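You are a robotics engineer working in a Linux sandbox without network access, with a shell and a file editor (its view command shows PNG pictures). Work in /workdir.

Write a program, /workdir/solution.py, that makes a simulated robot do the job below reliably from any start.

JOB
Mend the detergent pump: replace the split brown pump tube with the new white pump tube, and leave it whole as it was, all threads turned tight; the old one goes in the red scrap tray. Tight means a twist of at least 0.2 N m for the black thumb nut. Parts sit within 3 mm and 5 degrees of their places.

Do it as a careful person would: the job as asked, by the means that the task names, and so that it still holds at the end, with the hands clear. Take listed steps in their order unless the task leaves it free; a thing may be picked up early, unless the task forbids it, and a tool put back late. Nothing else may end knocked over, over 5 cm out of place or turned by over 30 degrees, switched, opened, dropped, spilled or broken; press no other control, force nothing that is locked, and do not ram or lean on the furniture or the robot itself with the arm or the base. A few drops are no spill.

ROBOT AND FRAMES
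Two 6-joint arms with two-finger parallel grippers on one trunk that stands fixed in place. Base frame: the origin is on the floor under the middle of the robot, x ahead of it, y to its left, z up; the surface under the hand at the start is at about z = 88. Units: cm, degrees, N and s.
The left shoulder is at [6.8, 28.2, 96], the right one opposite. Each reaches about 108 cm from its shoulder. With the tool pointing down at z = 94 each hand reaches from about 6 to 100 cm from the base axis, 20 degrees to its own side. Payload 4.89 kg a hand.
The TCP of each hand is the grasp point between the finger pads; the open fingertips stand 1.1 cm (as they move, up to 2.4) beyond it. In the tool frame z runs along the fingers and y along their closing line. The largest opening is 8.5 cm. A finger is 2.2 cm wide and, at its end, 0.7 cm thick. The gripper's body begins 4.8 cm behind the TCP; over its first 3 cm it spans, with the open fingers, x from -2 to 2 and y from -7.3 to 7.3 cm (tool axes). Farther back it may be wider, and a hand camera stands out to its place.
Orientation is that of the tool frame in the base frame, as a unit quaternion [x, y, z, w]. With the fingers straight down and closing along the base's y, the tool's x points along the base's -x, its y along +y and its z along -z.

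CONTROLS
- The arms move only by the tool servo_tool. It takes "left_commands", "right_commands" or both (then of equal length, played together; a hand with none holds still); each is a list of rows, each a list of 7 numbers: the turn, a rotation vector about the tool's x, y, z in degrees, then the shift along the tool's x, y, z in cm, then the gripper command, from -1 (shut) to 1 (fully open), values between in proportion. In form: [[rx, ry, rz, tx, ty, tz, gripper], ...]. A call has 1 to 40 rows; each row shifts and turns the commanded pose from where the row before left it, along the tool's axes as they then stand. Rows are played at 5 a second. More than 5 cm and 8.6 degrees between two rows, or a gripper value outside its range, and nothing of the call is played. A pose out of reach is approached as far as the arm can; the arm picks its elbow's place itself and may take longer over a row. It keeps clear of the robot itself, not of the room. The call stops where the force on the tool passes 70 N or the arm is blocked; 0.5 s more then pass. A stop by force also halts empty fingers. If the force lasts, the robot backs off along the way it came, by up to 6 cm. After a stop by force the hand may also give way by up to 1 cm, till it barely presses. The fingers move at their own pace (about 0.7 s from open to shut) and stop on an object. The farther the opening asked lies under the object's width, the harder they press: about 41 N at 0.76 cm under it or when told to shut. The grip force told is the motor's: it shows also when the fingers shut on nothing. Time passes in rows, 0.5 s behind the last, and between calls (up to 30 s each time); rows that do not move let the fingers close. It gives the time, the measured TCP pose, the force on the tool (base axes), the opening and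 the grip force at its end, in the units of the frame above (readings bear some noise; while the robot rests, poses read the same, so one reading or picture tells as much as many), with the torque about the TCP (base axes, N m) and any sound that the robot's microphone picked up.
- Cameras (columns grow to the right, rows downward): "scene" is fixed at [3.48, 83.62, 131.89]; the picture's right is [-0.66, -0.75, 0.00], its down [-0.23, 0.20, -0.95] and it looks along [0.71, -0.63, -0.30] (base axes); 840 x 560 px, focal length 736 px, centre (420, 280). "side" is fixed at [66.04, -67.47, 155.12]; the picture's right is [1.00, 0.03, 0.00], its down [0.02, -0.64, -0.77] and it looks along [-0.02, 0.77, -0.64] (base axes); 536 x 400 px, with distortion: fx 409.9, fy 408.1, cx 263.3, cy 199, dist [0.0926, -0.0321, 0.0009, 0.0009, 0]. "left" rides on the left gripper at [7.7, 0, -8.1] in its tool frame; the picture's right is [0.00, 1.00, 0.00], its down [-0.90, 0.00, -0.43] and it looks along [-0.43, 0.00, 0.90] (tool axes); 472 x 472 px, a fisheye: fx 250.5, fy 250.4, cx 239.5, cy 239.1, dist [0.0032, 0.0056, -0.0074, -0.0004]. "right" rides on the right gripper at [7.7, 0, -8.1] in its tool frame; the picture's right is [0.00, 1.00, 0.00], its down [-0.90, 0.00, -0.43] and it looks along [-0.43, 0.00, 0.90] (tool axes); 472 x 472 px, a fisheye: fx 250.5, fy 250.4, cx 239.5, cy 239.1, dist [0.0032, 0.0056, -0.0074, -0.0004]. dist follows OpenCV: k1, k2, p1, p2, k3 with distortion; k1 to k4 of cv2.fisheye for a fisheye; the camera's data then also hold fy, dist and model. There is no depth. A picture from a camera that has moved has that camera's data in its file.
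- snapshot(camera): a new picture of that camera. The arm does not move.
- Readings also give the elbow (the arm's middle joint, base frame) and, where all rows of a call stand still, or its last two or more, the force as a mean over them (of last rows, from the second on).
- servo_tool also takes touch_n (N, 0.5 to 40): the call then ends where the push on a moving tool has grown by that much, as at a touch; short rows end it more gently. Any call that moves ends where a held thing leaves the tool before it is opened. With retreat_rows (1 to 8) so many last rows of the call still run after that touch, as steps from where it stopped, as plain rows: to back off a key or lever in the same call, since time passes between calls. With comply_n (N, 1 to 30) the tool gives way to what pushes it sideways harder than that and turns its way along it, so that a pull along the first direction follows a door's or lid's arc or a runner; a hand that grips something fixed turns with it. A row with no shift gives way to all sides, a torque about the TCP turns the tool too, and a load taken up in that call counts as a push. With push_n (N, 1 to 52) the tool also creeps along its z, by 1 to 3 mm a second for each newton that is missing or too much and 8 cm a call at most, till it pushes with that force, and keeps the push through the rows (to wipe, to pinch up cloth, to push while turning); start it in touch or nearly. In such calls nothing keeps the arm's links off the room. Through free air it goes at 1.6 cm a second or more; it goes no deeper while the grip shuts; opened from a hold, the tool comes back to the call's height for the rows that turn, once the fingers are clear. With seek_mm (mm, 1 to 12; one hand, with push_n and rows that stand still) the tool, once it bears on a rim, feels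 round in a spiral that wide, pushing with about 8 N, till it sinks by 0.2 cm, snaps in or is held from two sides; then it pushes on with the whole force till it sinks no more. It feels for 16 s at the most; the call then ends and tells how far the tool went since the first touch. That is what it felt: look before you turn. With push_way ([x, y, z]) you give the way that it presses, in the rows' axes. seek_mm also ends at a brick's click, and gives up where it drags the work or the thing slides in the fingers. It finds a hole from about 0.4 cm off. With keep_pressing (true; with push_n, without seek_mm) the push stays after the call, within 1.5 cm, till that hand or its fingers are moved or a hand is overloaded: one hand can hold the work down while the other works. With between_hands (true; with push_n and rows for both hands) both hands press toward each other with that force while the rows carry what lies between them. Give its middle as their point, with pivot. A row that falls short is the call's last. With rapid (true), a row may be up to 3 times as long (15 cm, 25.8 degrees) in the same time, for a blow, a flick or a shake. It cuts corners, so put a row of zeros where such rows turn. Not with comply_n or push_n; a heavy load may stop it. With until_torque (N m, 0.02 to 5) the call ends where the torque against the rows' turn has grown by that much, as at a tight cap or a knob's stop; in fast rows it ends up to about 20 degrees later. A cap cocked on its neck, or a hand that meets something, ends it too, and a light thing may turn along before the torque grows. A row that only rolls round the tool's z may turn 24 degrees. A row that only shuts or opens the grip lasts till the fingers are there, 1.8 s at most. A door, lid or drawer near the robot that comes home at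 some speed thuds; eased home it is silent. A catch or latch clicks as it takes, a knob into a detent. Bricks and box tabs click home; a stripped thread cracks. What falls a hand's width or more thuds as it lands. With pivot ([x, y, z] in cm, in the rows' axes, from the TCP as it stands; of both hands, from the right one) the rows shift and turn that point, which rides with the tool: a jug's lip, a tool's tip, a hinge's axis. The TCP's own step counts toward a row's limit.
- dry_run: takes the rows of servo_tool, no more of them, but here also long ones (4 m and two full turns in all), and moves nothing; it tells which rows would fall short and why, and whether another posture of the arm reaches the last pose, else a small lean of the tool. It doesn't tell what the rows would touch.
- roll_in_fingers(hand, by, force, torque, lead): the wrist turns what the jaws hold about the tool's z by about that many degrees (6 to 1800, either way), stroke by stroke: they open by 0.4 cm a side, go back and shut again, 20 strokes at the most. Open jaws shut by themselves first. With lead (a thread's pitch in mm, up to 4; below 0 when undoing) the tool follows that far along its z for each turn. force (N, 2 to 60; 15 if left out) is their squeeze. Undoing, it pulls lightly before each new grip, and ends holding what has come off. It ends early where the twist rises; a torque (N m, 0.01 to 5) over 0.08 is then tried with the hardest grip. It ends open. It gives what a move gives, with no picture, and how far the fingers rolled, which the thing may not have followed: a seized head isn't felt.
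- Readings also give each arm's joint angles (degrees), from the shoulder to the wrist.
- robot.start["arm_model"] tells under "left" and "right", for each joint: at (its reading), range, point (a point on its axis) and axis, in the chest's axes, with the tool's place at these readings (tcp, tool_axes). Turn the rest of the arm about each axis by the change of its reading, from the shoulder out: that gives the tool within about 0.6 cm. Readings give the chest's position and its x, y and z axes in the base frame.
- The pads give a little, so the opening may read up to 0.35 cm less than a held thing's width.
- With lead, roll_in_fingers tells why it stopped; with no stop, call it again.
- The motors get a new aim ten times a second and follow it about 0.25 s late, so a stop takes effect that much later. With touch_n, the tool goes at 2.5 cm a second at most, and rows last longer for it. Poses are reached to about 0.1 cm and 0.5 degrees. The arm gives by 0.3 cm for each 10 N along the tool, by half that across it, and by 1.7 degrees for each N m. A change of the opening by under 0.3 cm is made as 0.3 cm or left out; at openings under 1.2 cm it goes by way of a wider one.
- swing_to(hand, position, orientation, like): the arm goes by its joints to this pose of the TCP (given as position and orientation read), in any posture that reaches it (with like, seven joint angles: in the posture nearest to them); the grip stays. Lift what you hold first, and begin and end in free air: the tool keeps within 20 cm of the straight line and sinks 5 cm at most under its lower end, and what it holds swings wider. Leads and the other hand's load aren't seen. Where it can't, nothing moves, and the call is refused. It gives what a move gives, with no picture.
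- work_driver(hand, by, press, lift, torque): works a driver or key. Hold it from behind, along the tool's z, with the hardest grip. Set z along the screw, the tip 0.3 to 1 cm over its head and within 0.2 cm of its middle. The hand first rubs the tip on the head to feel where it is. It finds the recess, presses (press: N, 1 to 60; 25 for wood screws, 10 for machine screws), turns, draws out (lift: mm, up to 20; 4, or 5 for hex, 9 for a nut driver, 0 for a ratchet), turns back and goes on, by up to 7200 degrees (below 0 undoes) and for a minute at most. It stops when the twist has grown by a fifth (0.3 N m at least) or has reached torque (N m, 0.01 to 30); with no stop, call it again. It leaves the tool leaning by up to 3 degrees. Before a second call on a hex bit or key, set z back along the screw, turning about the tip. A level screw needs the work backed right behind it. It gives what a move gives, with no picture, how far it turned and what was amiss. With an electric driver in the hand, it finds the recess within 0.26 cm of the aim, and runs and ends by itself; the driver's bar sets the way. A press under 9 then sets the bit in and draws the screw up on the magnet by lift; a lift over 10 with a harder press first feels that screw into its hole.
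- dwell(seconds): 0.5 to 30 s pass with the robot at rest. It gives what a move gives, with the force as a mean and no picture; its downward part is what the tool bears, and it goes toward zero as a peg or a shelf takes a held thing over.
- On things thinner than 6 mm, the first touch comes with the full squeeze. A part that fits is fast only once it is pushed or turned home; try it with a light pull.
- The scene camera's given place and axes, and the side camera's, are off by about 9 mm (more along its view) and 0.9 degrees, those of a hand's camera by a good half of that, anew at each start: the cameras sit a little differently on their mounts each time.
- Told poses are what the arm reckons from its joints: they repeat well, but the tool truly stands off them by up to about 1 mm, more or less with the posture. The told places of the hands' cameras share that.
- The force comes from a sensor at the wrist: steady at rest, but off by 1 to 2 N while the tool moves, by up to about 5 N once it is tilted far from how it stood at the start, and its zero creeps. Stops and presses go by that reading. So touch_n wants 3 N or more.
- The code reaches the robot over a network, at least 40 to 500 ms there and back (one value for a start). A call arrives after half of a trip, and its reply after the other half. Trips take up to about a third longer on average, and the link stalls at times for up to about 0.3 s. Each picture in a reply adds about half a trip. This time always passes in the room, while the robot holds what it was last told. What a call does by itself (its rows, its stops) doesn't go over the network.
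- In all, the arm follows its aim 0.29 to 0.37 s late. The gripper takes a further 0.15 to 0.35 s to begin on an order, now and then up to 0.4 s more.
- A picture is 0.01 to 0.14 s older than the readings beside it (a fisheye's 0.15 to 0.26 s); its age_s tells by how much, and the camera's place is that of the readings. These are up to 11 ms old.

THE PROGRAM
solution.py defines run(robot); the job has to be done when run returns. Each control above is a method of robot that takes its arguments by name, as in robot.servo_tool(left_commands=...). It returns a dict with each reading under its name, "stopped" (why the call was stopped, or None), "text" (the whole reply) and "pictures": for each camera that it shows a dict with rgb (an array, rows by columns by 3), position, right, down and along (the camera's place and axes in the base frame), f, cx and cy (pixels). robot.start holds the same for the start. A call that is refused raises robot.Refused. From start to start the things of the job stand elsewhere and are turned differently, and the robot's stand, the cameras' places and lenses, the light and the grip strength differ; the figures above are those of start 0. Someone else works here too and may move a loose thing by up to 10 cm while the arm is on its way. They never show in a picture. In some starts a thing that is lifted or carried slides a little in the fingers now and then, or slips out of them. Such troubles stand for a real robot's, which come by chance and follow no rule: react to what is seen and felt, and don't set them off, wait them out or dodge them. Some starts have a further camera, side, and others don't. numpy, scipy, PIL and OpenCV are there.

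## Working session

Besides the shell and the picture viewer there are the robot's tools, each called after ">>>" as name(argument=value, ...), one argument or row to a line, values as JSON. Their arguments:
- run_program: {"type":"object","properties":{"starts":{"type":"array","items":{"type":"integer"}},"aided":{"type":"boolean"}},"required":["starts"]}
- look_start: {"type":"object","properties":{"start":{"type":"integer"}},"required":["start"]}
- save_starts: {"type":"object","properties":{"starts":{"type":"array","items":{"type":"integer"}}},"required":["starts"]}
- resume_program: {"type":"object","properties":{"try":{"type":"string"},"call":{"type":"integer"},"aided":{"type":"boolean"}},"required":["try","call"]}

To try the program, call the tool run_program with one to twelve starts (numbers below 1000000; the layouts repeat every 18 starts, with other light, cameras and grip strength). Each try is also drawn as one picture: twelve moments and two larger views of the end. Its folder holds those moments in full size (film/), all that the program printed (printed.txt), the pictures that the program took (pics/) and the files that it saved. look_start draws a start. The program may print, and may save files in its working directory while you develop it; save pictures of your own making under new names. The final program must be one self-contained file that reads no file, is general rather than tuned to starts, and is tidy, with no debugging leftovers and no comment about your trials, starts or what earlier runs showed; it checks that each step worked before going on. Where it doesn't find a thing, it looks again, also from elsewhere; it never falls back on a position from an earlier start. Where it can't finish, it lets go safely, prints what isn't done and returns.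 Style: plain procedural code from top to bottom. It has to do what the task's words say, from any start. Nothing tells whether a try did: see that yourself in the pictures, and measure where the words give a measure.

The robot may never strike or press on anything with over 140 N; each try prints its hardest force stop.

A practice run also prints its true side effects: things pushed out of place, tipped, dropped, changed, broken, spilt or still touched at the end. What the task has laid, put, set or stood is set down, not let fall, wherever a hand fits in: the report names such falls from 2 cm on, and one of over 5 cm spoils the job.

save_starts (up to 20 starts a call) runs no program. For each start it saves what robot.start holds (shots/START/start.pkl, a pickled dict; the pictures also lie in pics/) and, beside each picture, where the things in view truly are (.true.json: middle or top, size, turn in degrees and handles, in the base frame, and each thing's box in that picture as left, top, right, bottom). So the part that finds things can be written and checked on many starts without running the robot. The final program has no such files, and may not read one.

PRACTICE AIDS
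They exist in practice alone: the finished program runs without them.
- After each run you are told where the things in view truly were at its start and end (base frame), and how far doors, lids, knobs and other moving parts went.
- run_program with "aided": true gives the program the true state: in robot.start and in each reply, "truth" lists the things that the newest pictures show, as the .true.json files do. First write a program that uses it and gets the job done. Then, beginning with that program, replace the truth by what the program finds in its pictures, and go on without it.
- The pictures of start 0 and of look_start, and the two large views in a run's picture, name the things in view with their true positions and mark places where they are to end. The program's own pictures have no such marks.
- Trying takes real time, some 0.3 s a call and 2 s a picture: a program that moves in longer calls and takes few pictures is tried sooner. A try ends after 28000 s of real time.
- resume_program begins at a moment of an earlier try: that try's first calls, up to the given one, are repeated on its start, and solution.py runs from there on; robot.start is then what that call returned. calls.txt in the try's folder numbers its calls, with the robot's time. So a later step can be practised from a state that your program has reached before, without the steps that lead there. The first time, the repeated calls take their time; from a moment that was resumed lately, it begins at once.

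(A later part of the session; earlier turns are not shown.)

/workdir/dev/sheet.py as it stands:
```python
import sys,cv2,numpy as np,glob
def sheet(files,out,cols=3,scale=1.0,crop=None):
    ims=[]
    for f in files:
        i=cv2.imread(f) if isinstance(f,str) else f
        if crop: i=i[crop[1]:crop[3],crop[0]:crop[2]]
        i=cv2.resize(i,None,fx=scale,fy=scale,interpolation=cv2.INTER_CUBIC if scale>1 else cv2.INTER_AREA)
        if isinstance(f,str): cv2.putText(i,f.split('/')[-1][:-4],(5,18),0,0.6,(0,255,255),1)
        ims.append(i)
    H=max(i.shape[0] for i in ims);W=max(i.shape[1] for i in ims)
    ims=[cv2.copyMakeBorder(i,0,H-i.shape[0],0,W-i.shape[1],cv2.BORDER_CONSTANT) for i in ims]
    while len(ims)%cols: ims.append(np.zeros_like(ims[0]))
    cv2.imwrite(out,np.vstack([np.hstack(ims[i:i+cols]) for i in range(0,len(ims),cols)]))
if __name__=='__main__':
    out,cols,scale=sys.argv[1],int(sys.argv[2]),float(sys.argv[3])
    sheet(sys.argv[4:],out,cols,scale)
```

```bash
cd /workdir; cat src/50_finding.py
```

```text
# ---------------------------------------------------------------- keeping track of the things
# job.poses holds where the loose things were last seen, job.mounted the parts on the pump, in the pump's frame.

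PLOT = np.stack(np.meshgrid(np.arange(24, 90, 0.5), np.arange(-50, 62, 0.5), COUNTER), -1)[:, :, 0]
PADS = frame((0, 0, 1.5))


def scene_of(job, name):
    parts = job.mounted if name == 'pump' else {}
    return [(THINGS[name], np.eye(4))] + [(THINGS[part], seat) for part, seat in parts.items()]


def surroundings(job, name):
    return [item for other, pose in job.poses.items() if other != name for item in placed(scene_of(job, other), pose)]


def middle_of(job, name):
    return carry(job.poses[name], np.array(THINGS[name].middle))


def on_counter(pose):
    return level((*pose[:2, 3], COUNTER), yaw_of(pose))


def off_counter(name, pose):
    """How far the thing is from standing flat on the counter."""
    return norm(carry(pose - on_counter(pose), THINGS[name].points), axis=1).max()


def look(job):
    """A view from the resting hand. It also tells anew how the held part sits in the fingers."""
    settle(job)
    picture = job.robot.snapshot(camera=job.hand)['pictures'][job.hand]
    tool = tool_now(job)
    tool[:3, :3] = Rotation.from_matrix(np.c_[picture['right'], picture['down'], picture['along']] @ MOUNT[:3, :3].T).as_matrix()
    view = make_view(picture, tool, job.mounts.get(job.hand, MOUNT), opening(job))
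    if job.held:
        scene, pads = [(THINGS[job.held], inv(PADS) @ job.hold)], tool @ PADS
        fits = [fit([view], scene, pads @ frame((0, 0, slid)), (0.05, 0.05, 0.5, 1.5, 4, 1)) for slid in (0, 0.5, 1)]
        best = max(fits, key=lambda found: found.match)
        if best.match >= 0.5:
            job.hold = inv(tool) @ best.pose @ inv(PADS) @ job.hold
    return view


def look_from(job, x, y, wrist=0, height=20):
    place = np.array([max(x, 34), y, COUNTER + height])
    while ceiling(job.hand, place) < place[2]:
        place[:2] += 0.02 * ((6, 42 * SIDES[job.hand]) - place[:2])
    travel(job, tool_at(place, bearing(job.hand, place) + wrist))
    return look(job)


def likeliest(job, name, fits):
    """The best of the fits that the pictures bear out and that isn't another thing of the same shape, or None."""
    thing = THINGS[name]
    twins = [carry(pose, thing.points.mean(0)) for other, pose in surroundings(job, name) if len(other.points) == len(thing.points)]
    fits = [found for found in fits if found.match >= thing.least_match and found.colour >= thing.least_colour and found.shown > 0.4
            and all(norm(carry(found.pose, thing.points.mean(0)) - twin) > thing.room / 3 for twin in twins)]
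    return max(fits, key=merit, default=None)


def merit(found):
    return found.match * found.shown ** 0.3


def note(job, name, pose):
    """Keep the thing's new pose; of two that look alike, the one that is nearer to the last."""
    alike = [pose @ level((0, 0, 0), turn) for turn in range(0, 360, THINGS[name].repeat or 360)]
    job.poses[name] = min(alike, key=lambda new: norm(turn_of(inv(new) @ job.poses[name])))


def sighting(job, view, name, radius=13):
    """The best fit of the standing thing in this view, within radius of the hand, or None."""
    scene, others = scene_of(job, name), [(THINGS[job.held], view.tool @ job.hold)] if job.held not in (None, 'cover') else []
    heights, spread = ((0, 0), (0.5, 0.5, 0.03, 0.1, 0.1, 3)) if job.hand in job.mounts else ((-2, 2), (1, 1, 0.7, 1, 1, 3))
    starts = search([view], scene, view.tool[:2, 3], radius, heights, 5)
    if name in job.poses:
        last = job.poses[name]
        starts.append(last if off_counter(name, last) > 0.3 else on_counter(last))
    return likeliest(job, name, [fit([view], scene, pose, spread, 0.5, others) for pose in starts])


def sighted(job, view, name, radius=13):
    """Tells whether the view shows the thing, and notes where."""
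    found = sighting(job, view, name, radius)
    if found:
        note(job, name, found.pose)
    return bool(found)


def places_round(job, name):
    """Where to look for a thing: where it was last seen, then farther and farther out."""
    steps = sorted(np.ndindex(5, 5), key=lambda step: np.hypot(step[0] - 1.9, step[1] - 2))
    places = middle_of(job, name)[:2] + 12 * (np.array(steps) - 2)
    return [place for place in places if place[1] * SIDES[job.hand] > -20][:13]


def find(job, name):
    """Find a standing thing that isn't where it was."""
    if not any(sighted(job, look_from(job, *place), name, 22) for place in places_round(job, name)):
        raise Trouble(f"the {name} can't be found")


def lies_of(part):
    """The ways a part may lie, with its middle over the origin and its lowest point level with it."""
    step = part.tilts.step
    turns = [level((0, 0, 0), -yaw) @ frame(turn=(tilt, 0, 0)) @ level((0, 0, 0), yaw) for tilt in part.tilts
             for yaw in np.arange(0, part.repeat or 1, step / max(np.sin(np.radians(tilt)), 0.01))]
    return [frame(-np.r_[carry(turn, part.points).mean(0)[:2], carry(turn, part.points)[:, 2].min()]) @ turn for turn in turns]


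def tracing(job, views, name, centre):
    """The best fit of the part in these views, however it lies, or None. It neither floats nor sinks into things."""
    part, scene, others = THINGS[name], scene_of(job, name), surroundings(job, name)
    starts = search(views, scene, centre, 11, (0, 9.5), 20, lies_of(part))
    fits = [fit(views, scene, pose, (0.5, 0.5, 0.5, 10, 10, 10), 0.6, others) for pose in starts]
    for found in fits:
        gap = clearance(carry(found.pose, part.points), others)
        found.match -= np.interp(gap, (-0.5, -0.12, 0.2, 2), (0.35, 0, 0, 0.2))
    return likeliest(job, name, fits)


def traced(job, name, centre):
    """Look at this place from three sides. Tells whether the part is there, and notes how it lies."""
    views = [look_from(job, *centre, wrist, 16.5) for wrist in (-120, 0, 120)]
    sighted(job, views[1], 'pump')
    found = tracing(job, views, name, centre)
    if found:
        note(job, name, found.pose)
    return bool(found)


def trace(job, name):
    """Find a part that may have fallen, on the counter or on something."""
    for centre in places_round(job, name):
        if traced(job, name, centre):
            middle = middle_of(job, name)[:2]
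            if norm(middle - centre) < 7 or traced(job, name, middle):
                return
    raise Trouble(f"the {name} can't be found")


def close_in(job, name, tool_pose):
    """Hover above tool_pose(), which depends on where the named thing is, till a look from there leaves it the same."""
    for _ in range(6):
        last = job.poses[name]
        travel(job, tool_pose())
        view = look(job)
        seen = sighted(job, view, name)
        if name not in ('pump', 'tray') and not (seen and apart(job.poses[name], last) < 1.5):
            raise Lost
        if not seen:
            find(job, name)
        elif near(job.aim, aloft(job, tool_pose()), 1, 6):
            return view
    raise Trouble(f"the {name} can't be seen steadily")


def bare_counter(view):
    """For each point of the plot, how far all round it the view shows plain counter."""
    bare = view.clear * (norm(edge_directions(cv2.GaussianBlur(view.rgb, (0, 0), 1.5)), axis=2) < 0.7)
    bare = np.pad(sample(cv2.erode(bare, np.ones((3, 3))), pixels(view, PLOT))[1:-1, 1:-1], 1)
    regions = cv2.connectedComponents(bare, connectivity=4)[1]
    largest = np.bincount(regions[bare > 0], minlength=1).argmax()
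    return 0.5 * cv2.distanceTransform(bare * (regions == largest), cv2.DIST_L2, 5)


def survey(job):
    """Find the pump, the new tube and the tray, and map where the counter is bare."""
    seen = {'pump': [], 'new tube': [], 'tray': []}
    for x in (62, 48, 72):
        for hand in ('right', 'left'):
            use(job, hand)
            job.bare = np.maximum(job.bare, bare_counter(look(job)))
            for y in (38, 14):
                view = look_from(job, x, y * SIDES[hand])
                job.bare = np.maximum(job.bare, bare_counter(view))
                for name, fits in seen.items():
                    fits.extend(filter(None, [sighting(job, view, name, 28)]))
        if all(seen.values()):
            job.poses = {name: on_counter(max(fits, key=merit).pose) for name, fits in seen.items()}
            return
    raise Trouble('not found: ' + ', '.join(name for name, fits in seen.items() if not fits))


def calibrate(job, name):
    """Learn how the camera sits on this hand by seeing a standing thing from several sides."""
    for _ in range(3):
        views, poses = [], []
        for ahead, aside, wrist, pitch in ((-8, 5, 0, -10), (-8, -5, 0, -10), (0, 0, -120, 0), (0, 0, 0, 0), (0, 0, 120, 0)):
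            middle = middle_of(job, name)
            over = level((*middle[:2], COUNTER + 13), bearing(job.hand, middle))
            travel(job, over @ tool_at((ahead, aside, 0), wrist, pitch))
            view = look(job)
            if sighted(job, view, name, 18):
                views.append(view)
                poses.append(job.poses[name])
        if len(views) < 4:
            find(job, name)
            continue
        mount, pose, misfit = true_mount(views, poses, scene_of(job, name))
        if misfit < 0.25:
            job.mounts[job.hand], job.poses[name] = mount, pose
            return
    raise Trouble(f"the {job.hand} camera's views of the {name} don't agree")
```

```bash
cd /workdir; cat src/60_handling.py src/65_astray.py src/70_job.py
```

```text
# ---------------------------------------------------------------- taking and putting parts

PITCH = 0.1
TURNS = 6
STROKE = 320
TIGHT = 0.35
SPARE = 1.6


def handy(job, name, pose):
    """A round part may as well be turned to suit the wrist."""
    return pose if THINGS[name].repeat else level(pose[:3, 3], bearing(job.hand, pose[:3, 3]))


def pose_of(job, name):
    return handy(job, name, job.poses['pump'] @ job.mounted[name] if name in job.mounted else job.poses[name])


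def seat_of(job, name, above=0):
    return handy(job, name, job.poses['pump'] @ raised(THINGS[name].seat, above))


def grip_of(job, name):
    """The tool's pose for taking the part, the way round that the wrist can also bring to the part's seat."""
    poses = [pose_of(job, name)] + [seat_of(job, name)] * (name != 'old tube')
    grips = [[pose @ tool_at(THINGS[name].grip, yaw) for pose in poses] for yaw in (0, 180)]
    return min(grips, key=lambda tools: max(abs(wrist_angle(job.hand, tool)) for tool in tools))[0]


def shut_on(job, width):
    set_opening(job, 0)
    if abs(opening(job) - width) > 0.4:
        set_opening(job, width + SPARE)
        raise Lost


def take(job, tool, width):
    """Come down to this pose from above and shut the fingers on something of this width."""
    set_opening(job, width + SPARE)
    move(job, at_height(tool, job.aim[2, 3]))
    if touches(job, tool, gently=False) and not near(job.aim, tool, 0.4, 3):
        raise Lost
    shut_on(job, width)


def grasp(job, name):
    close_in(job, 'pump' if name in job.mounted else name, lambda: grip_of(job, name))
    take(job, grip_of(job, name), THINGS[name].width)


def stroke(job, name, way, **options):
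    """Take the nut anew and turn it through the wrist's range, way 1 down its thread, -1 up. Tells how far."""
    set_opening(job, THINGS[name].width + 1.2)
    roll(job, wrist_angle(job.hand, job.aim) - way * STROKE / 2)
    shut_on(job, THINGS[name].width)
    roll(job, way * STROKE, PITCH, **options)
    return STROKE / 2 - way * wrist_angle(job.hand, job.aim)


def unscrew(job, name):
    """Turn the gripped nut up its thread till a light pull lifts it off."""
    turned = 360 * (job.mounted[name] - THINGS[name].seat)[2, 3] / PITCH
    for _ in range(14):
        turned += stroke(job, name, -1)
        if turned > 360 * TURNS:
            start = job.aim
            if not touches(job, raised(start, 0.6)):
                return
            move(job, start)
    raise Trouble(f"the {name} doesn't come off")


def lift(job, name):
    """Lift the gripped part, slowly at first."""
    job.held = name
    job.poses.pop(name, None)
    job.mounted.pop(name, None)
    move(job, raised(job.aim, min(2, aloft(job, job.aim)[2, 3] - job.aim[2, 3])), 0.3)
    rise(job)


def pick(job, name):
    grasp(job, name)
    job.hold = inv(grip_of(job, name)) @ pose_of(job, name)
    if 'nut' in name and name in job.mounted:
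        unscrew(job, name)
    lift(job, name)


def back_off(job):
    """Let go, lift the hand off and open it wide."""
    job.held = None
    set_opening(job, opening(job) + SPARE)
    rise(job)
    set_opening(job, 8.5)


def gap_to(job, goal):
    return (inv(goal) @ tool_now(job) @ job.hold)[2, 3]


def lower(job, goal, way):
    """Lower the held part toward the goal through these (y, z) points of the goal's frame, till it bears."""
    tools = [goal @ frame((0, y, z)) @ inv(job.hold) for y, z in way]
    move(job, at_height(tools[0], job.aim[2, 3]))
    for number, tool in enumerate(tools):
        if touches(job, tool, gently=number > 0) and job.aim[2, 3] > tool[2, 3] + 0.25:
            break


def lying_at(job, middle, wrist=0):
    """The pose of the held part when it lies at this place."""
    yaw = bearing(job.hand, middle) + wrist + yaw_of(DOWN @ job.hold)
    return level(middle, yaw) @ inv(frame(THINGS[job.held].middle))


def set_down(job, goal):
    """Put the held part down by touch and look at it. Gives that view, or None if something is in the way."""
    name = job.held
    lower(job, goal, [(0, 1.2), (0, -0.7)])
    if abs(gap_to(job, goal)) > 0.35:
        look(job)
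        if abs(gap_to(job, goal)) > 0.45:
            rise(job)
            return None
    job.poses[name] = goal
    back_off(job)
    view = look(job)
    if not sighted(job, view, name) or apart(job.poses[name], goal) > 1.5:
        raise Lost
    return view


def free_spot(job, room, hands, close_to):
    """The place on the bare counter, with this much room and in these hands' reach, that is nearest to close_to."""
    free = job.bare >= room
    for hand in hands:
        free &= ceiling(hand, np.moveaxis(PLOT, 2, 0)) > COUNTER + 27
    for other in job.poses:
        free &= norm((PLOT - middle_of(job, other))[..., :2], axis=2) >= room + THINGS[other].room
    if not free.any():
        raise Trouble('there is no room on the counter')
    spots = PLOT[free]
    return spots[(norm(spots - close_to, axis=1) + 0.3 * spots[:, 0]).argmin()]


def park(job, name, wrist=0):
    """Put the held part aside on the counter. Tells whether it lies there."""
    spot = free_spot(job, THINGS[name].room, SIDES if name == 'old tube' else [job.hand], middle_of(job, 'pump'))
    travel(job, lying_at(job, spot, wrist) @ inv(job.hold))
    look(job)
    if set_down(job, lying_at(job, spot, wrist)):
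        return True
    job.bare = np.minimum(job.bare, norm(PLOT - spot, axis=2))
    return False


def scrap(job, name):
    """Put the held part in the tray. Tells whether it lies there."""
    def goal():
        return lying_at(job, (*job.poses['tray'][:2, 3], COUNTER + 0.4))
    close_in(job, 'tray', lambda: goal() @ inv(job.hold))
    view = set_down(job, goal())
    return bool(view) and sighted(job, view, 'tray') and norm(middle_of(job, name) - middle_of(job, 'tray')) < 2.5


def check_seat(job, name):
    """Make sure by a look that the part is where it belongs."""
    view, seat = close_in(job, 'pump', lambda: grip_of(job, name)), seat_of(job, name)
    others = [(thing, pose) for thing, pose in surroundings(job, name) if thing is not THINGS[name]]
    found = fit([view], scene_of(job, name), seat, (0.1, 0.1, 0.1, 2, 2, 3), others=others)
    if found.match < 0.5 or not near(found.pose, seat, 0.3, 5):
        raise Lost


def tighten(job, name):
    """Screw down a nut that stands on its thread. It has to get tight, and not before its last turns."""
    grasp(job, name)
    turned = 0
    while turned + STROKE < 360 * TURNS - 100:
        by = stroke(job, name, 1, until_torque=0.2)
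        turned += by
        if by < STROKE - 10:
            break
    for _ in range(4):
        job.reading = job.robot.roll_in_fingers(hand=job.hand, by=900, force=40, torque=TIGHT, lead=10 * PITCH)
        turned += job.reading['fingers rolled']
        tight = 'torque asked for' in job.reading['text']
        if tight:
            break
    job.aim, job.mounted[name] = tool_now(job), THINGS[name].seat
    back_off(job)
    if not tight or turned < 360 * (TURNS - 1.5):
        raise Lost


def mount(job, name):
    """Put the held part in its place on the pump. Tells whether it sits there."""
    part, above = THINGS[name], TURNS * PITCH * ('nut' in name)
    if abs(wrist_angle(job.hand, seat_of(job, name) @ inv(job.hold))) > 170:
        park(job, name, 90)
        return False
    close_in(job, 'pump', lambda: seat_of(job, name, above) @ inv(job.hold))
    goal = seat_of(job, name, above)
    lower(job, goal, part.way_in)
    if gap_to(job, goal) > 0.35:
        play(job, [[0, 0, 0, 0, 0, 0, job.grip]] * 5, push_n=7, seek_mm=5)
    if abs(gap_to(job, goal)) > 0.35:
        rise(job)
        return False
    job.mounted[name] = raised(part.seat, above)
    back_off(job)
    if above:
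        tighten(job, name)
    check_seat(job, name)
    return True


# ---------------------------------------------------------------- parts that have gone astray

def righting(hold):
    """The tool's turn in which a part that is held like this is as upright as can be, with the camera kept up."""
    return tool_at((0, 0, 0), 0, np.clip(np.degrees(np.arctan2(hold[0, 2], -hold[2, 2])), -15, 60))


def hand_room(job, tool, hand, scene):
    """How near these points of the hand come to the scene on the way down to this pose; -1 if the arm doesn't reach."""
    if abs(wrist_angle(job.hand, tool)) > 170 or lowest(job, aloft(job, tool)) < COUNTER + 9.5:
        return -1
    return clearance(np.concatenate([carry(raised(tool, up), hand) for up in (0, 0.8, 1.6, 3)]), scene)


def pinches_on(job, name):
    """Poses of the tool, each with its opening, that would hold the part as it lies; the most useful ones first."""
    pose, options = job.poses[name], []
    for point, patch, axis, width in THINGS[name].pinches:
        x, y, z = pose[:3, :3] @ axis
        square = tool_at((0, 0, 0), np.degrees(np.arctan2(-x, y))) @ frame(turn=(-np.degrees(np.arcsin(np.clip(z, -1, 1))), 0, 0))
        for _ in range(120 if abs(z) < 0.45 else 0):
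            pitch, aside, deep = job.chance.uniform((-30, -0.8, 0.5), (30, 0.8, 1.6))
            tool = (frame(carry(pose, point + patch * job.chance.uniform(-1, 1, 3))) @ square @ frame(turn=(0, pitch, 0))
                    @ frame((aside, 0, deep - gripper_end(width / 2, width))))
            hold = inv(tool) @ pose
            cost = tilt_of(righting(hold) @ hold) + 0.3 * tilt_of(tool @ DOWN) + 10 * (abs(aside) - deep) + width
            options.append((cost, tool, width))
    return [option[1:] for option in sorted(options, key=lambda option: option[0])]


def best_pinch(job, name):
    """The first pinch that has room, or else the least cramped one, of those that let the part be set down gently."""
    part, pose = THINGS[name], job.poses[name]
    hands = {width: np.r_[hand_points(width + 0.3), hand_points(min(width + SPARE, 8.5))] for *_, width in part.pinches}
    scene, best, best_room = surroundings(job, name) + [(part, pose)], None, -0.6
    for tool, width in pinches_on(job, name):
        upright = righting(inv(tool) @ pose)
        fall = carry(upright @ inv(tool) @ pose, part.points)[:, 2].min() - carry(upright, hands[width])[:, 2].min()
        if fall < 0.7 and wrist_of(tool)[0] < max(tool[0, 3], job.poses['pump'][0, 3]) + 3:
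            room = hand_room(job, tool, hands[width], scene)
            if room > best_room:
                best, best_room = (tool, width), room
            if room > -0.05:
                break
    if not best:
        raise Lost
    return best


def lay_aside(job):
    """Set the held part down by touch, well away from everything and as upright as can be."""
    spot = free_spot(job, THINGS[job.held].room + 2, [job.hand], (44, 40 * SIDES[job.hand], COUNTER))
    tools = [level(spot, bearing(job.hand, spot) + wrist) @ righting(job.hold) for wrist in (0, 45, -45)]
    tools = [raised(tool, COUNTER - lowest(job, tool)) for tool in tools]
    tool = max(tools, key=lambda tool: min(3, clearance(carry(raised(tool, 3), hand_points(8.5)), surroundings(job, job.held)) // 1))
    travel(job, tool)
    if not touches(job, raised(tool, 1.5), gently=False):
        touches(job, raised(tool, -1.5))
    job.poses[job.held] = tool_now(job) @ job.hold
    back_off(job)


def retrieve(job, name):
    """Find the part anew. Tells whether it can be taken in the usual way; if not, it is moved and set more upright."""
    part = THINGS[name]
    if name in job.mounted:
        job.poses[name] = job.poses['pump'] @ job.mounted.pop(name)
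    rise(job)
    set_opening(job, 8.5)
    trace(job, name)
    pose = job.poses[name]
    above = np.clip(pose[2, 3] - seat_of(job, name)[2, 3], 0, TURNS * PITCH) * ('nut' in name)
    if tilt_of(pose) < 12 and near(handy(job, name, pose), seat_of(job, name, above), 0.35, 6):
        job.mounted[name] = raised(part.seat, above)
        del job.poses[name]
        return True
    if off_counter(name, pose) < 1.3 and tilt_of(pose) < 12:
        if hand_room(job, grip_of(job, name), hand_points(part.width + SPARE), surroundings(job, name)) > 0:
            return True
    tool, width = best_pinch(job, name)
    travel(job, raised(tool, 3.5))
    take(job, tool, width)
    job.hold = inv(tool) @ pose
    lift(job, name)
    lay_aside(job)
    return False


def shift(job, name, put, lost=False):
    """Take the part and put it, anew whenever it slips out or doesn't end where it should."""
    for _ in range(16):
        try:
            lost = lost and not retrieve(job, name)
            if not lost:
                if not job.held:
                    pick(job, name)
                if put(job, name):
                    job.to_do.pop(0)
                    return
        except Lost:
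            lost = True
    raise Trouble(f"the {name} doesn't get to its place")


# ---------------------------------------------------------------- the job

TAKEN_OFF = ('first nut', 'second nut', 'cover', 'rotor', 'old tube')
PUT_ON = ('new tube', 'rotor', 'cover', 'first nut', 'second nut')


def best_hand(job, *names):
    return max(SIDES, key=lambda hand: min(ceiling(hand, middle_of(job, name)) for name in names))


def mend(job):
    survey(job)
    worker = best_hand(job, 'pump', 'new tube')
    use(job, worker)
    calibrate(job, 'pump')
    for name in TAKEN_OFF:
        shift(job, name, park)

    use(job, best_hand(job, 'tray', 'old tube'))
    if job.hand not in job.mounts:
        calibrate(job, 'old tube')
    shift(job, 'old tube', scrap)

    use(job, worker)
    for name in PUT_ON:
        shift(job, name, mount, lost=name == 'new tube')


def let_go(job):
    """Put down what the hand still holds and take the hand away."""
    try:
        if job.held:
            lay_aside(job)
    except Lost:
        pass
    back_off(job)
    rest(job)


def run(robot):
    job = SimpleNamespace(robot=robot, reading=robot.start, hand='left', grip=1.0, held=None, hold=None, mounts={}, poses={},
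                          mounted={name: THINGS[name].seat for name in TAKEN_OFF}, bare=np.zeros(PLOT.shape[:2]),
                          chance=np.random.default_rng(0),
                          to_do=[f'take off the {name}' for name in TAKEN_OFF] + ['put the old tube in the tray']
                          + [f'put on the {name}' for name in PUT_ON])
    job.aim = tool_now(job)
    try:
        mend(job)
    except (Trouble, robot.Refused) as trouble:
        print(f'Stopped because {trouble}.')
    try:
        let_go(job)
    except (Trouble, robot.Refused) as trouble:
        print(f'The hand is not clear because {trouble}.')
    print('Not done: ' + ', '.join(job.to_do) + '.' if job.to_do else 'The pump is mended.')
```

```bash
cd /workdir; cat dev/mk.sh dev/wrap.py dev/log.sh dev/lk.py dev/off.py dev/r9.py dev/x2.py dev/x2p.py; ls runs; nproc; free -g
```

```text
#!/bin/bash
cd /workdir; cat src/*.py "$@" > solution.py; python -c "import ast;ast.parse(open('solution.py').read())"; python -m pyflakes solution.py 2>/dev/null; wc -l solution.py


# ======== development logging (not part of the final program)
import pickle, time, traceback, functools
_F = open('dev.txt', 'w'); _LOG = []; _J = [None]; _N = [0]; _TRUTH = [None]
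np.set_printoptions(precision=2, suppress=True, linewidth=200)
def say(*a):
    print(*a, file=_F); _F.flush()
_NAMES = {'pump': ('detergent pump', (0, -2.2, 4.5)), 'tray': ('red scrap tray', (0, 0, 1.4)), 'old tube': ('split brown pump tube', (0, -1.3, 1.72)),
          'new tube': ('new white pump tube', (0, -1.3, 1.72)), 'rotor': ('pump rotor', (0, 0, 1.6)), 'cover': ('clear pump cover', (0, 0, 1.1)),
          'first nut': ('black thumb nut', (0, 0, 0.75)), 'second nut': ('black thumb nut', (0, 0, 0.75))}
def _err(name, pose):
    n, c = _NAMES[name]; c = carry(pose, np.array(c))
    ts = [t for t in (_TRUTH[0] or []) if t['name'] == n and 'centre' in t]
    if not ts: return ''
    t = min(ts, key=lambda t: norm(c - t['centre']))
    return ' ERR %s yaw %.1f tilt %.1f/%s' % (c - t['centre'], wrapped(yaw_of(pose) - t['yaw']) if THINGS[name].repeat else 0, tilt_of(pose), t['tilt'])
class _Robot:
    def __init__(s, r): s.r = r; s.start = r.start; s.Refused = r.Refused
    def __getattr__(s, k):
        def call(**kw):
            r = getattr(s.r, k)(**kw); _N[0] += 1
            if k == 'snapshot': _TRUTH[0] = r.get('truth'); return r
            h = _J[0].hand if _J[0] else 'left'
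            extra = [l for l in r['text'].split('\n') if not l.startswith(('clock', 'chest', 'left_', 'right_', 'left joints', 'right joints'))]
            if extra or k == 'roll_in_fingers' or 'touch_n' in kw:
                say('      #%d t%.0f %s %s p%s F%s T%s op%.2f %s' % (_N[0], r['clock'], k[:5], {a: b for a, b in kw.items() if 'commands' not in a and a != 'hand'}, r[h + '_position'], r[h + '_force'], r[h + '_wrist_torque'], r[h + '_opening'], '; '.join(extra)[:200]))
            return r
        return call
def _wrap(fname, after=None, before=True):
    f = globals()[fname]
    def g(job, *a, **k):
        _J[0] = job
        args = [x if isinstance(x, (str, int, float)) else getattr(x, '__name__', '') for x in a]
        if before: say('#%d t%.0f' % (_N[0], job.reading['clock']), fname, *args)
        try: out = f(job, *a, **k)
        except Exception as e:
            if fname in ('pick', 'park', 'scrap', 'mount', 'mend', 'retrieve'): say('   !!', fname, repr(e), 'tool', tool_now(job)[:3, 3], 'op', opening(job))
            raise
        if after: after(job, out, *a)
        return out
    g.__name__ = fname
    globals()[fname] = g
def _after_look(job, view):
    _LOG.append(dict(tag=job.held or '', cam=job.hand, pic=view.lens, reading={k: v for k, v in job.reading.items() if k not in ('pictures', 'truth')}, truth=_TRUTH[0], call=_N[0],
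                     state={k: (dict(v) if isinstance(v, dict) else v) for k, v in vars(job).items() if k not in ('robot', 'reading', 'bare', 'chance')}))
    with open('look%03d.pkl' % (len(_LOG) - 1), 'wb') as f: pickle.dump(_LOG[-1], f)
    s = '   look %d at %s w%.0f' % (len(_LOG) - 1, view.tool[:3, 3], wrist_angle(job.hand, view.tool))
    if job.held and len(_FITS) >= 3:
        nominal = min((inv(tool_at(THINGS[job.held].grip, a)) for a in (0, 180)), key=lambda n: norm(turn_of(inv(n) @ job.hold)))
        d = inv(PADS) @ job.hold @ inv(nominal) @ PADS
        s += ' HOLD %s %s m%.2f' % (d[:3, 3], turn_of(d), max(x.match for x in _FITS[-3:])) + _err(job.held, view.tool @ job.hold)
    say(s)
_FITS = []; _fit = fit
def fit(*a, **k):
    _FITS.append(_fit(*a, **k)); return _FITS[-1]
_sighting = sighting
def sighting(job, view, name, *a, **k):
    n = len(_FITS); t = time.time(); f = _sighting(job, view, name, *a, **k)
    rest_ = [x for x in _FITS[n:] if (not f or apart(x.pose, f.pose) > 1) and x.shown > 0.4]
    second = max(rest_, key=lambda x: x.match, default=None)
    say('      see', name, 'NONE' if not f else '%s y%.0f m%.2f s%.2f c%.2f' % (f.pose[:3, 3], yaw_of(f.pose), f.match, f.shown, f.colour) + _err(name, f.pose),
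        '' if not second else '| 2nd m%.2f c%.2f %s' % (second.match, second.colour, second.pose[:2, 3].round()), '%.1fs' % (time.time() - t))
    return f
_true_mount = true_mount
def true_mount(*a):
    m, p, r = _true_mount(*a); d = inv(MOUNT) @ m; say('   mount', d[:3, 3], turn_of(d), 'rms %.3f' % r); return m, p, r
_tracing = tracing
def tracing(job, views, name, centre):
    n = len(_FITS); t = time.time(); f = _tracing(job, views, name, centre)
    pts = THINGS[name].points; say('      TR', len(_LOG) - 3, name.replace(' ', '_'), *np.round(centre, 2))
    rest_ = [x for x in _FITS[n:] if x.shown > 0.4 and (not f or norm(carry(x.pose, pts).mean(0) - carry(f.pose, pts).mean(0)) > 1 or x.pose[:3, 2] @ f.pose[:3, 2] < 0.9)]
    second = max(rest_, key=lambda x: x.match, default=None)
    say('      TRACE', name, 'NONE' if not f else '%s y%.0f m%.2f s%.2f c%.2f' % (f.pose[:3, 3], yaw_of(f.pose), f.match, f.shown, f.colour) + _err(name, f.pose),
        '' if not second else '| 2nd m%.2f c%.2f %s t%.0f' % (second.match, second.colour, second.pose[:3, 3].round(1), tilt_of(second.pose)), '%.1fs' % (time.time() - t))
    return f
_wrap('look', _after_look, False)
for _n in ('mend', 'survey', 'calibrate', 'find', 'pick', 'unscrew', 'let_go', 'lay_aside', 'tighten'): _wrap(_n)
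for _n in ('park', 'scrap', 'mount', 'retrieve'): _wrap(_n, lambda job, out, *a, _n=_n: say('   ->', _n, out))
_check_seat = check_seat
def check_seat(job, name):
    try: _check_seat(job, name)
    finally:
        if name in job.mounted:
            d = inv(seat_of(job, name)) @ _FITS[-1].pose
            say('   seat m%.2f s%.2f' % (_FITS[-1].match, _FITS[-1].shown), 'off', d[:3, 3], turn_of(d), _err(name, seat_of(job, name)))
_wrap('lower', lambda job, out, goal, way: say('   lower gap %.2f' % gap_to(job, goal)), False)
_wrap('take', lambda job, out, *a: say('   taken op %.2f' % opening(job)), False)
_wrap('best_pinch', lambda job, out, name: say('   pinch', out[0][:3, 3], 'lean %.0f w%.0f width %.1f left %.0f' % (tilt_of(out[0] @ DOWN), wrist_angle(job.hand, out[0]), out[1],
      tilt_of(righting(inv(out[0]) @ job.poses[name]) @ inv(out[0]) @ job.poses[name]))), False)
_run = run
def run(robot):
    t = time.time()
    try: _run(_Robot(robot))
    except Exception: say(traceback.format_exc()); raise
    say('real %.0f s, %d calls' % (time.time() - t, _N[0]))
#!/bin/bash
# log.sh RUN [from-pattern] : condensed dev log
f=/workdir/runs/$1/dev.txt
sed 's/; the commanded pose is now the measured one//; s/ (\(left\|right\) hand): the force on the tool changed.*/ TOUCH/; s/stopped in row/row/; s/ T\[[^]]*\]//; s/  */ /g; s/\[ /[/g; s/ \]/]/g' $f | awk -v p="${2:-.}" '$0~p{on=1} on' | grep -v "touch_n': [0-9.]*} .* op[0-9.]* *$" | cut -c1-${3:-200}
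import sys,pickle,cv2,numpy as np,glob
sys.path.insert(0,'/workdir/dev')
from sheet import sheet
def lk(run,i): return pickle.load(open(f'/workdir/runs/{run}/look{i:03d}.pkl','rb'))
if __name__=='__main__':
    cols,scale=int(sys.argv[1]),float(sys.argv[2]); ims=[]
    for a in sys.argv[3:]:
        name,idx=a.split(':')
        for i in [int(v) for v in idx.split(',')]:
            e=lk(name,i)
            im=cv2.resize(e['pic']['rgb'][:,:,::-1],None,fx=scale,fy=scale,interpolation=cv2.INTER_AREA if scale<1 else cv2.INTER_CUBIC)
            cv2.putText(im,f"{name[9:]}:{i} {e['tag']}",(5,18),0,0.6,(0,0,255),2); ims.append(im)
    sheet(ims,'/workdir/pics/a.png',cols,1.0)
import sys,time,glob,pickle; sys.path.insert(0,'/workdir/dev')
from vt import *
from lk import lk
_NAMES = {'pump': ('detergent pump', (0, -2.2, 4.5)), 'tray': ('red scrap tray', (0, 0, 1.4)), 'old tube': ('split brown pump tube', (0, -1.3, 1.72)),
          'new tube': ('new white pump tube', (0, -1.3, 1.72)), 'rotor': ('pump rotor', (0, 0, 1.6)), 'cover': ('clear pump cover', (0, 0, 1.1)),
          'first nut': ('black thumb nut', (0, 0, 0.75)), 'second nut': ('black thumb nut', (0, 0, 0.75))}
def err(e,name,pose):
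    n, c = _NAMES[name]; c = carry(pose, np.array(c))
    ts = [t for t in (e['truth'] or []) if t['name'] == n and 'centre' in t]
    if not ts: return ''
    t = min(ts, key=lambda t: norm(c - t['centre']))
    return ' ERR %s yaw %.1f tilt %.1f/%s' % (c - t['centre'], wrapped(yaw_of(pose) - t['yaw']) if THINGS[name].repeat else 0, tilt_of(pose), t['tilt'])
def state(run,i):
    e=lk(run,i); job=SimpleNamespace(**e['state'],reading=e['reading'],chance=np.random.default_rng(0)); p=e['pic']
    tool=tool_now(job); tool[:3,:3]=Rotation.from_matrix(np.c_[p['right'],p['down'],p['along']]@MOUNT[:3,:3].T).as_matrix()
    return e,job,make_view(p,tool,job.mounts.get(job.hand,MOUNT),opening(job))
def fs(f): return 'm%.2f s%.2f c%.2f'%(f.match,f.shown,f.colour)
import sys; sys.path.insert(0,'/workdir/dev')
from off import *
import vt
G=vt.tracing.__globals__
def retrace(run,i,n,centre=None,show=False):
    S_=[state(run,k) for k in (i,i+1,i+2)]; e,job,_=S_[-1]; views=[s[2] for s in S_]
    for s in S_[:2]: e['truth']=(e['truth'] or [])+[t for t in s[0]['truth'] or []]
    F=[]; of=G['fit']
    def fit2(*a,**k): F.append(of(*a,**k)); return F[-1]
    G['fit']=fit2; t=time.time()
    try: f=tracing(job,views,n,views[0].tool[:2,3] if centre is None else np.array(centre))
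    finally: G['fit']=of
    pts=THINGS[n].points
    same=[bool(f) and norm(carry(x.pose, pts).mean(0) - carry(f.pose, pts).mean(0)) < .5 and x.pose[:3, 2] @ f.pose[:3, 2] > 0.97 and x.match>f.match-.1 for x in F]
    oth=max([x for x,s in zip(F,same) if not s and x.shown>.4 and not (f and norm(carry(x.pose, pts).mean(0) - carry(f.pose, pts).mean(0)) < 1 and x.pose[:3, 2] @ f.pose[:3, 2] > 0.9)],key=lambda x:x.match,default=None)
    print(run[4:],i,n,f and fs(f)+' z%.1f'%f.pose[2,3]+err(e,n,f.pose),'hits',np.flatnonzero(same)[:4],'| 2nd',oth and fs(oth)+' t%.0f'%tilt_of(oth.pose),'%.0fs'%(time.time()-t))
    return e,job,views,f,F
if __name__=='__main__':
    retrace('020_start1',20,'cover'); retrace('020_start0',35,'new tube'); retrace('019_start4',33,'old tube'); retrace('019_start4',12,'first nut'); retrace('019_start4',36,'old tube')
    ims=[]
    for run in ['020_start0','020_start1','017_start5','019_start4']:
        b=np.max([bare_counter(state(run,i)[2]) for i in range(6)],axis=0)
        ims.append(cv2.applyColorMap(np.uint8(np.clip(b*20,0,255))[::-1,::-1].T.copy(),cv2.COLORMAP_JET))
    sheet(ims,'/workdir/pics/a.png',2,2.0)


def _t(job,name):
    n=_NAMES[name][0]; return [(t['centre'],t['yaw'],t['tilt']) for t in _TRUTH[0] or [] if t['name']==n and 'centre' in t]
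def _drop(job,name,mode,rng):
    for _ in range(3):
        try:
            if not job.held: pick(job,name)
            P=job.poses['pump']
            if mode=='counter':
                spot=free_spot(job,7,[job.hand],middle_of(job,'pump')); pitch=rng.uniform(35,60); rollx=rng.uniform(-25,25)
            else:
                xy={'pump':rng.uniform((-5,-7),(5,4)),'edge':(rng.uniform(-5,5),-10+rng.uniform(-1,1.5)),'side':(rng.choice([-1,1])*rng.uniform(5.5,7.5),rng.uniform(-8,2))}[mode]
                spot=carry(P,np.array([*xy,0.])); pitch=rng.uniform(-8,8); rollx=rng.uniform(-8,8)
            goal=lying_at(job,spot,rng.uniform(-60,60))@inv(job.hold)@frame(turn=(rollx,pitch,0))
            travel(job,goal); settle(job)
            job.poses[name],job.held=tool_now(job)@job.hold,None
            set_opening(job,8.5); job.robot.dwell(seconds=1.5)
            break
        except Lost:
            say('natural loss'); break
    say('DROPPED',name,mode)
    for k in range(7):
        try:
            if retrieve(job,name): say('RECOVERED',name,k,_t(job,name)); return True
        except Lost: pass
    say('GAVE UP',name,_t(job,name)); return False
def mend(job):
    _J[0]=job; t0=time.time()
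    survey(job); calibrate(job,'pump')
    seed=int(job.poses['pump'][0,3]*10); rng=np.random.default_rng(seed)
    job.to_do=[0]*50
    plan=PLANS[0] if job.poses['pump'][0,3]>SPLIT else PLANS[1]
    for name,modes in plan:
        ok=True
        for mode in modes:
            if time.time()-t0>LIMIT: return
            try: ok=_drop(job,name,mode,rng)
            except Trouble as e: say('TROUBLE',e); ok=False
            if not ok: break
        if ok and (name in job.mounted or norm(middle_of(job,name)-middle_of(job,'pump'))<15+THINGS[name].room): shift(job,name,park)
LIMIT=1900; SPLIT=66
PLANS=[[('first nut',['counter','pump','edge','counter']),('second nut',[]),('cover',[]),('rotor',['counter','pump','side','pump','counter'])],
       [('first nut',[]),('second nut',[]),('cover',['pump','edge','side']),('rotor',[]),('old tube',['pump','edge','side','pump'])]]
002_start0
003_start0
004_start0
005_start0
006_start0
008_start1
009_start0
010_start0
011_start0
012_start0
013_start0
014_start0
015_start0
016_start1
016_start2
016_start3
016_start4
016_start5
016_start6
017_start0
017_start5
018_start23
018_start4
019_start0
019_start4
020_start0
020_start1
021_start0
021_start23
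2
               total        used        free      shared  buff/cache   available
Mem:               3           0           3           0           0           3
Swap:              0           0           0
```

```bash
cd /workdir; dev/log.sh 021_start0 "DROPPED rotor pump" 230 | grep -v "see pump\|^ look" | head -70; python dev/lk.py 3 1.0 021_start0:65,66,67,68,69,70
```

```text
DROPPED rotor pump
#322 t742 retrieve rotor
 TR 65 rotor 68.84 18.2
 TRACE rotor [68.63 17.7 94.15] y-175 m0.78 s0.95 c1.00 ERR [-0.06 0.01 0.05] yaw 176.7 tilt 89.9/90 | 2nd m0.21 c0.90 [69. 14.5 94.2] t90 15.2s
 pinch [69.27 14.77 96.05] lean 8 w110 width 1.9 left 28
 #336 t797 servo {'touch_n': 6} p[69.28, 14.78, 97.91] F[-0.7, 0.4, -0.8] op3.48 row 9 TOUCH
 !! retrieve Lost() tool [69.27 14.78 97.91] op 3.48
#337 t798 retrieve rotor
 TR 68 rotor 68.63 17.7
 TRACE rotor [68.63 17.7 94.11] y-176 m0.81 s0.95 c1.00 ERR [-0.06 0.01 0.03] yaw 177.2 tilt 89.1/90 | 2nd m0.15 c0.91 [69. 14.5 94.2] t90 15.5s
 pinch [68.97 14.86 96.] lean 2 w110 width 1.9 left 31
 !! retrieve Lost() tool [69.25 14.91 96.17] op 3.57
#354 t862 retrieve rotor
 TR 71 rotor 68.63 17.7
 TRACE rotor [68.35 17.67 94.14] y-174 m0.80 s0.94 c1.00 ERR [-0.08 -0.01 0.05] yaw 176.8 tilt 89.7/90 | 2nd m0.26 c0.74 [69.5 18.8 96.3] t90 14.2s
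 pinch [68.82 14.78 95.75] lean 2 w112 width 1.9 left 32
 !! retrieve Lost() tool [69.08 14.82 95.84] op 3.51
#371 t926 retrieve rotor
 TR 74 rotor 68.35 17.67
 TRACE rotor [68.1 17.61 94.14] y10 m0.78 s0.95 c1.00 ERR [-0.08 0.04 0.04] yaw -0.7 tilt 89.8/90 | 2nd m0.26 c0.76 [69. 18.7 96.1] t87 13.9s
 pinch [68.76 15.26 95.9] lean 6 w113 width 1.9 left 30
 #386 t983 servo {'touch_n': 6} p[68.81, 15.26, 97.8] F[0.0, 0.6, -0.9] op3.51 row 10 TOUCH
 !! retrieve Lost() tool [68.82 15.25 97.82] op 3.51
#387 t984 retrieve rotor
 TR 77 rotor 68.1 17.61
 TRACE rotor [68.14 17.62 94.16] y8 m0.78 s0.95 c1.00 ERR [-0.05 0.05 0.07] yaw -3.2 tilt 89.8/90 | 2nd m0.07 c0.74 [68.3 17.2 94.9] t144 15.3s
 pinch [68.58 15.28 95.66] lean 1 w113 width 1.9 left 31
 #402 t1041 servo {'touch_n': 6} p[68.55, 15.27, 97.14] F[-0.3, 0.0, 1.7] op3.51 row 10 TOUCH
 !! retrieve Lost() tool [68.55 15.28 97.15] op 3.51
#403 t1042 retrieve rotor
 TR 80 rotor 68.14 17.62
 TRACE rotor [68.12 17.6 94.15] y-171 m0.79 s0.95 c1.00 ERR [-0.06 0.03 0.06] yaw 178.1 tilt 89.6/90 | 2nd m0.07 c0.85 [68.3 17.2 94.9] t145 13.2s
 pinch [68.53 15.22 95.78] lean 3 w113 width 1.9 left 28
 #418 t1099 servo {'touch_n': 6} p[68.55, 15.27, 97.07] F[0.1, -0.2, 0.8] op3.57 row 11 TOUCH
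 !! retrieve Lost() tool [68.55 15.28 97.07] op 3.57
#419 t1100 retrieve rotor
 TR 83 rotor 68.12 17.6
 TRACE rotor [68.08 17.61 94.1] y14 m0.79 s0.95 c1.00 ERR [-0.1 0.04 0.02] yaw 2.5 tilt 89.5/90 | 2nd m0.07 c0.83 [68.2 17.2 94.9] t144 15.8s
 pinch [68.65 15.22 96.] lean 3 w113 width 1.9 left 30
 #434 t1158 servo {'touch_n': 6} p[68.72, 15.2, 97.11] F[0.6, 0.3, 1.6] op3.48 row 11 TOUCH
 !! retrieve Lost() tool [68.72 15.2 97.11] op 3.48
GAVE UP rotor [([68.5, 16.0, 94.1], 11.0, 90)]
#435 t1159 let_go
Traceback (most recent call last):
 File "solution.py", line 1300, in run
 try: _run(_Robot(robot))
 ~~~~^^^^^^^^^^^^^^^
 File "solution.py", line 1206, in run
 print('Not done: ' + ', '.join(job.to_do) + '.' if job.to_do else 'The pump is mended.')
 ~~~~~~~~~^^^^^^^^^^^
TypeError: sequence item 0: expected str instance, int found
```

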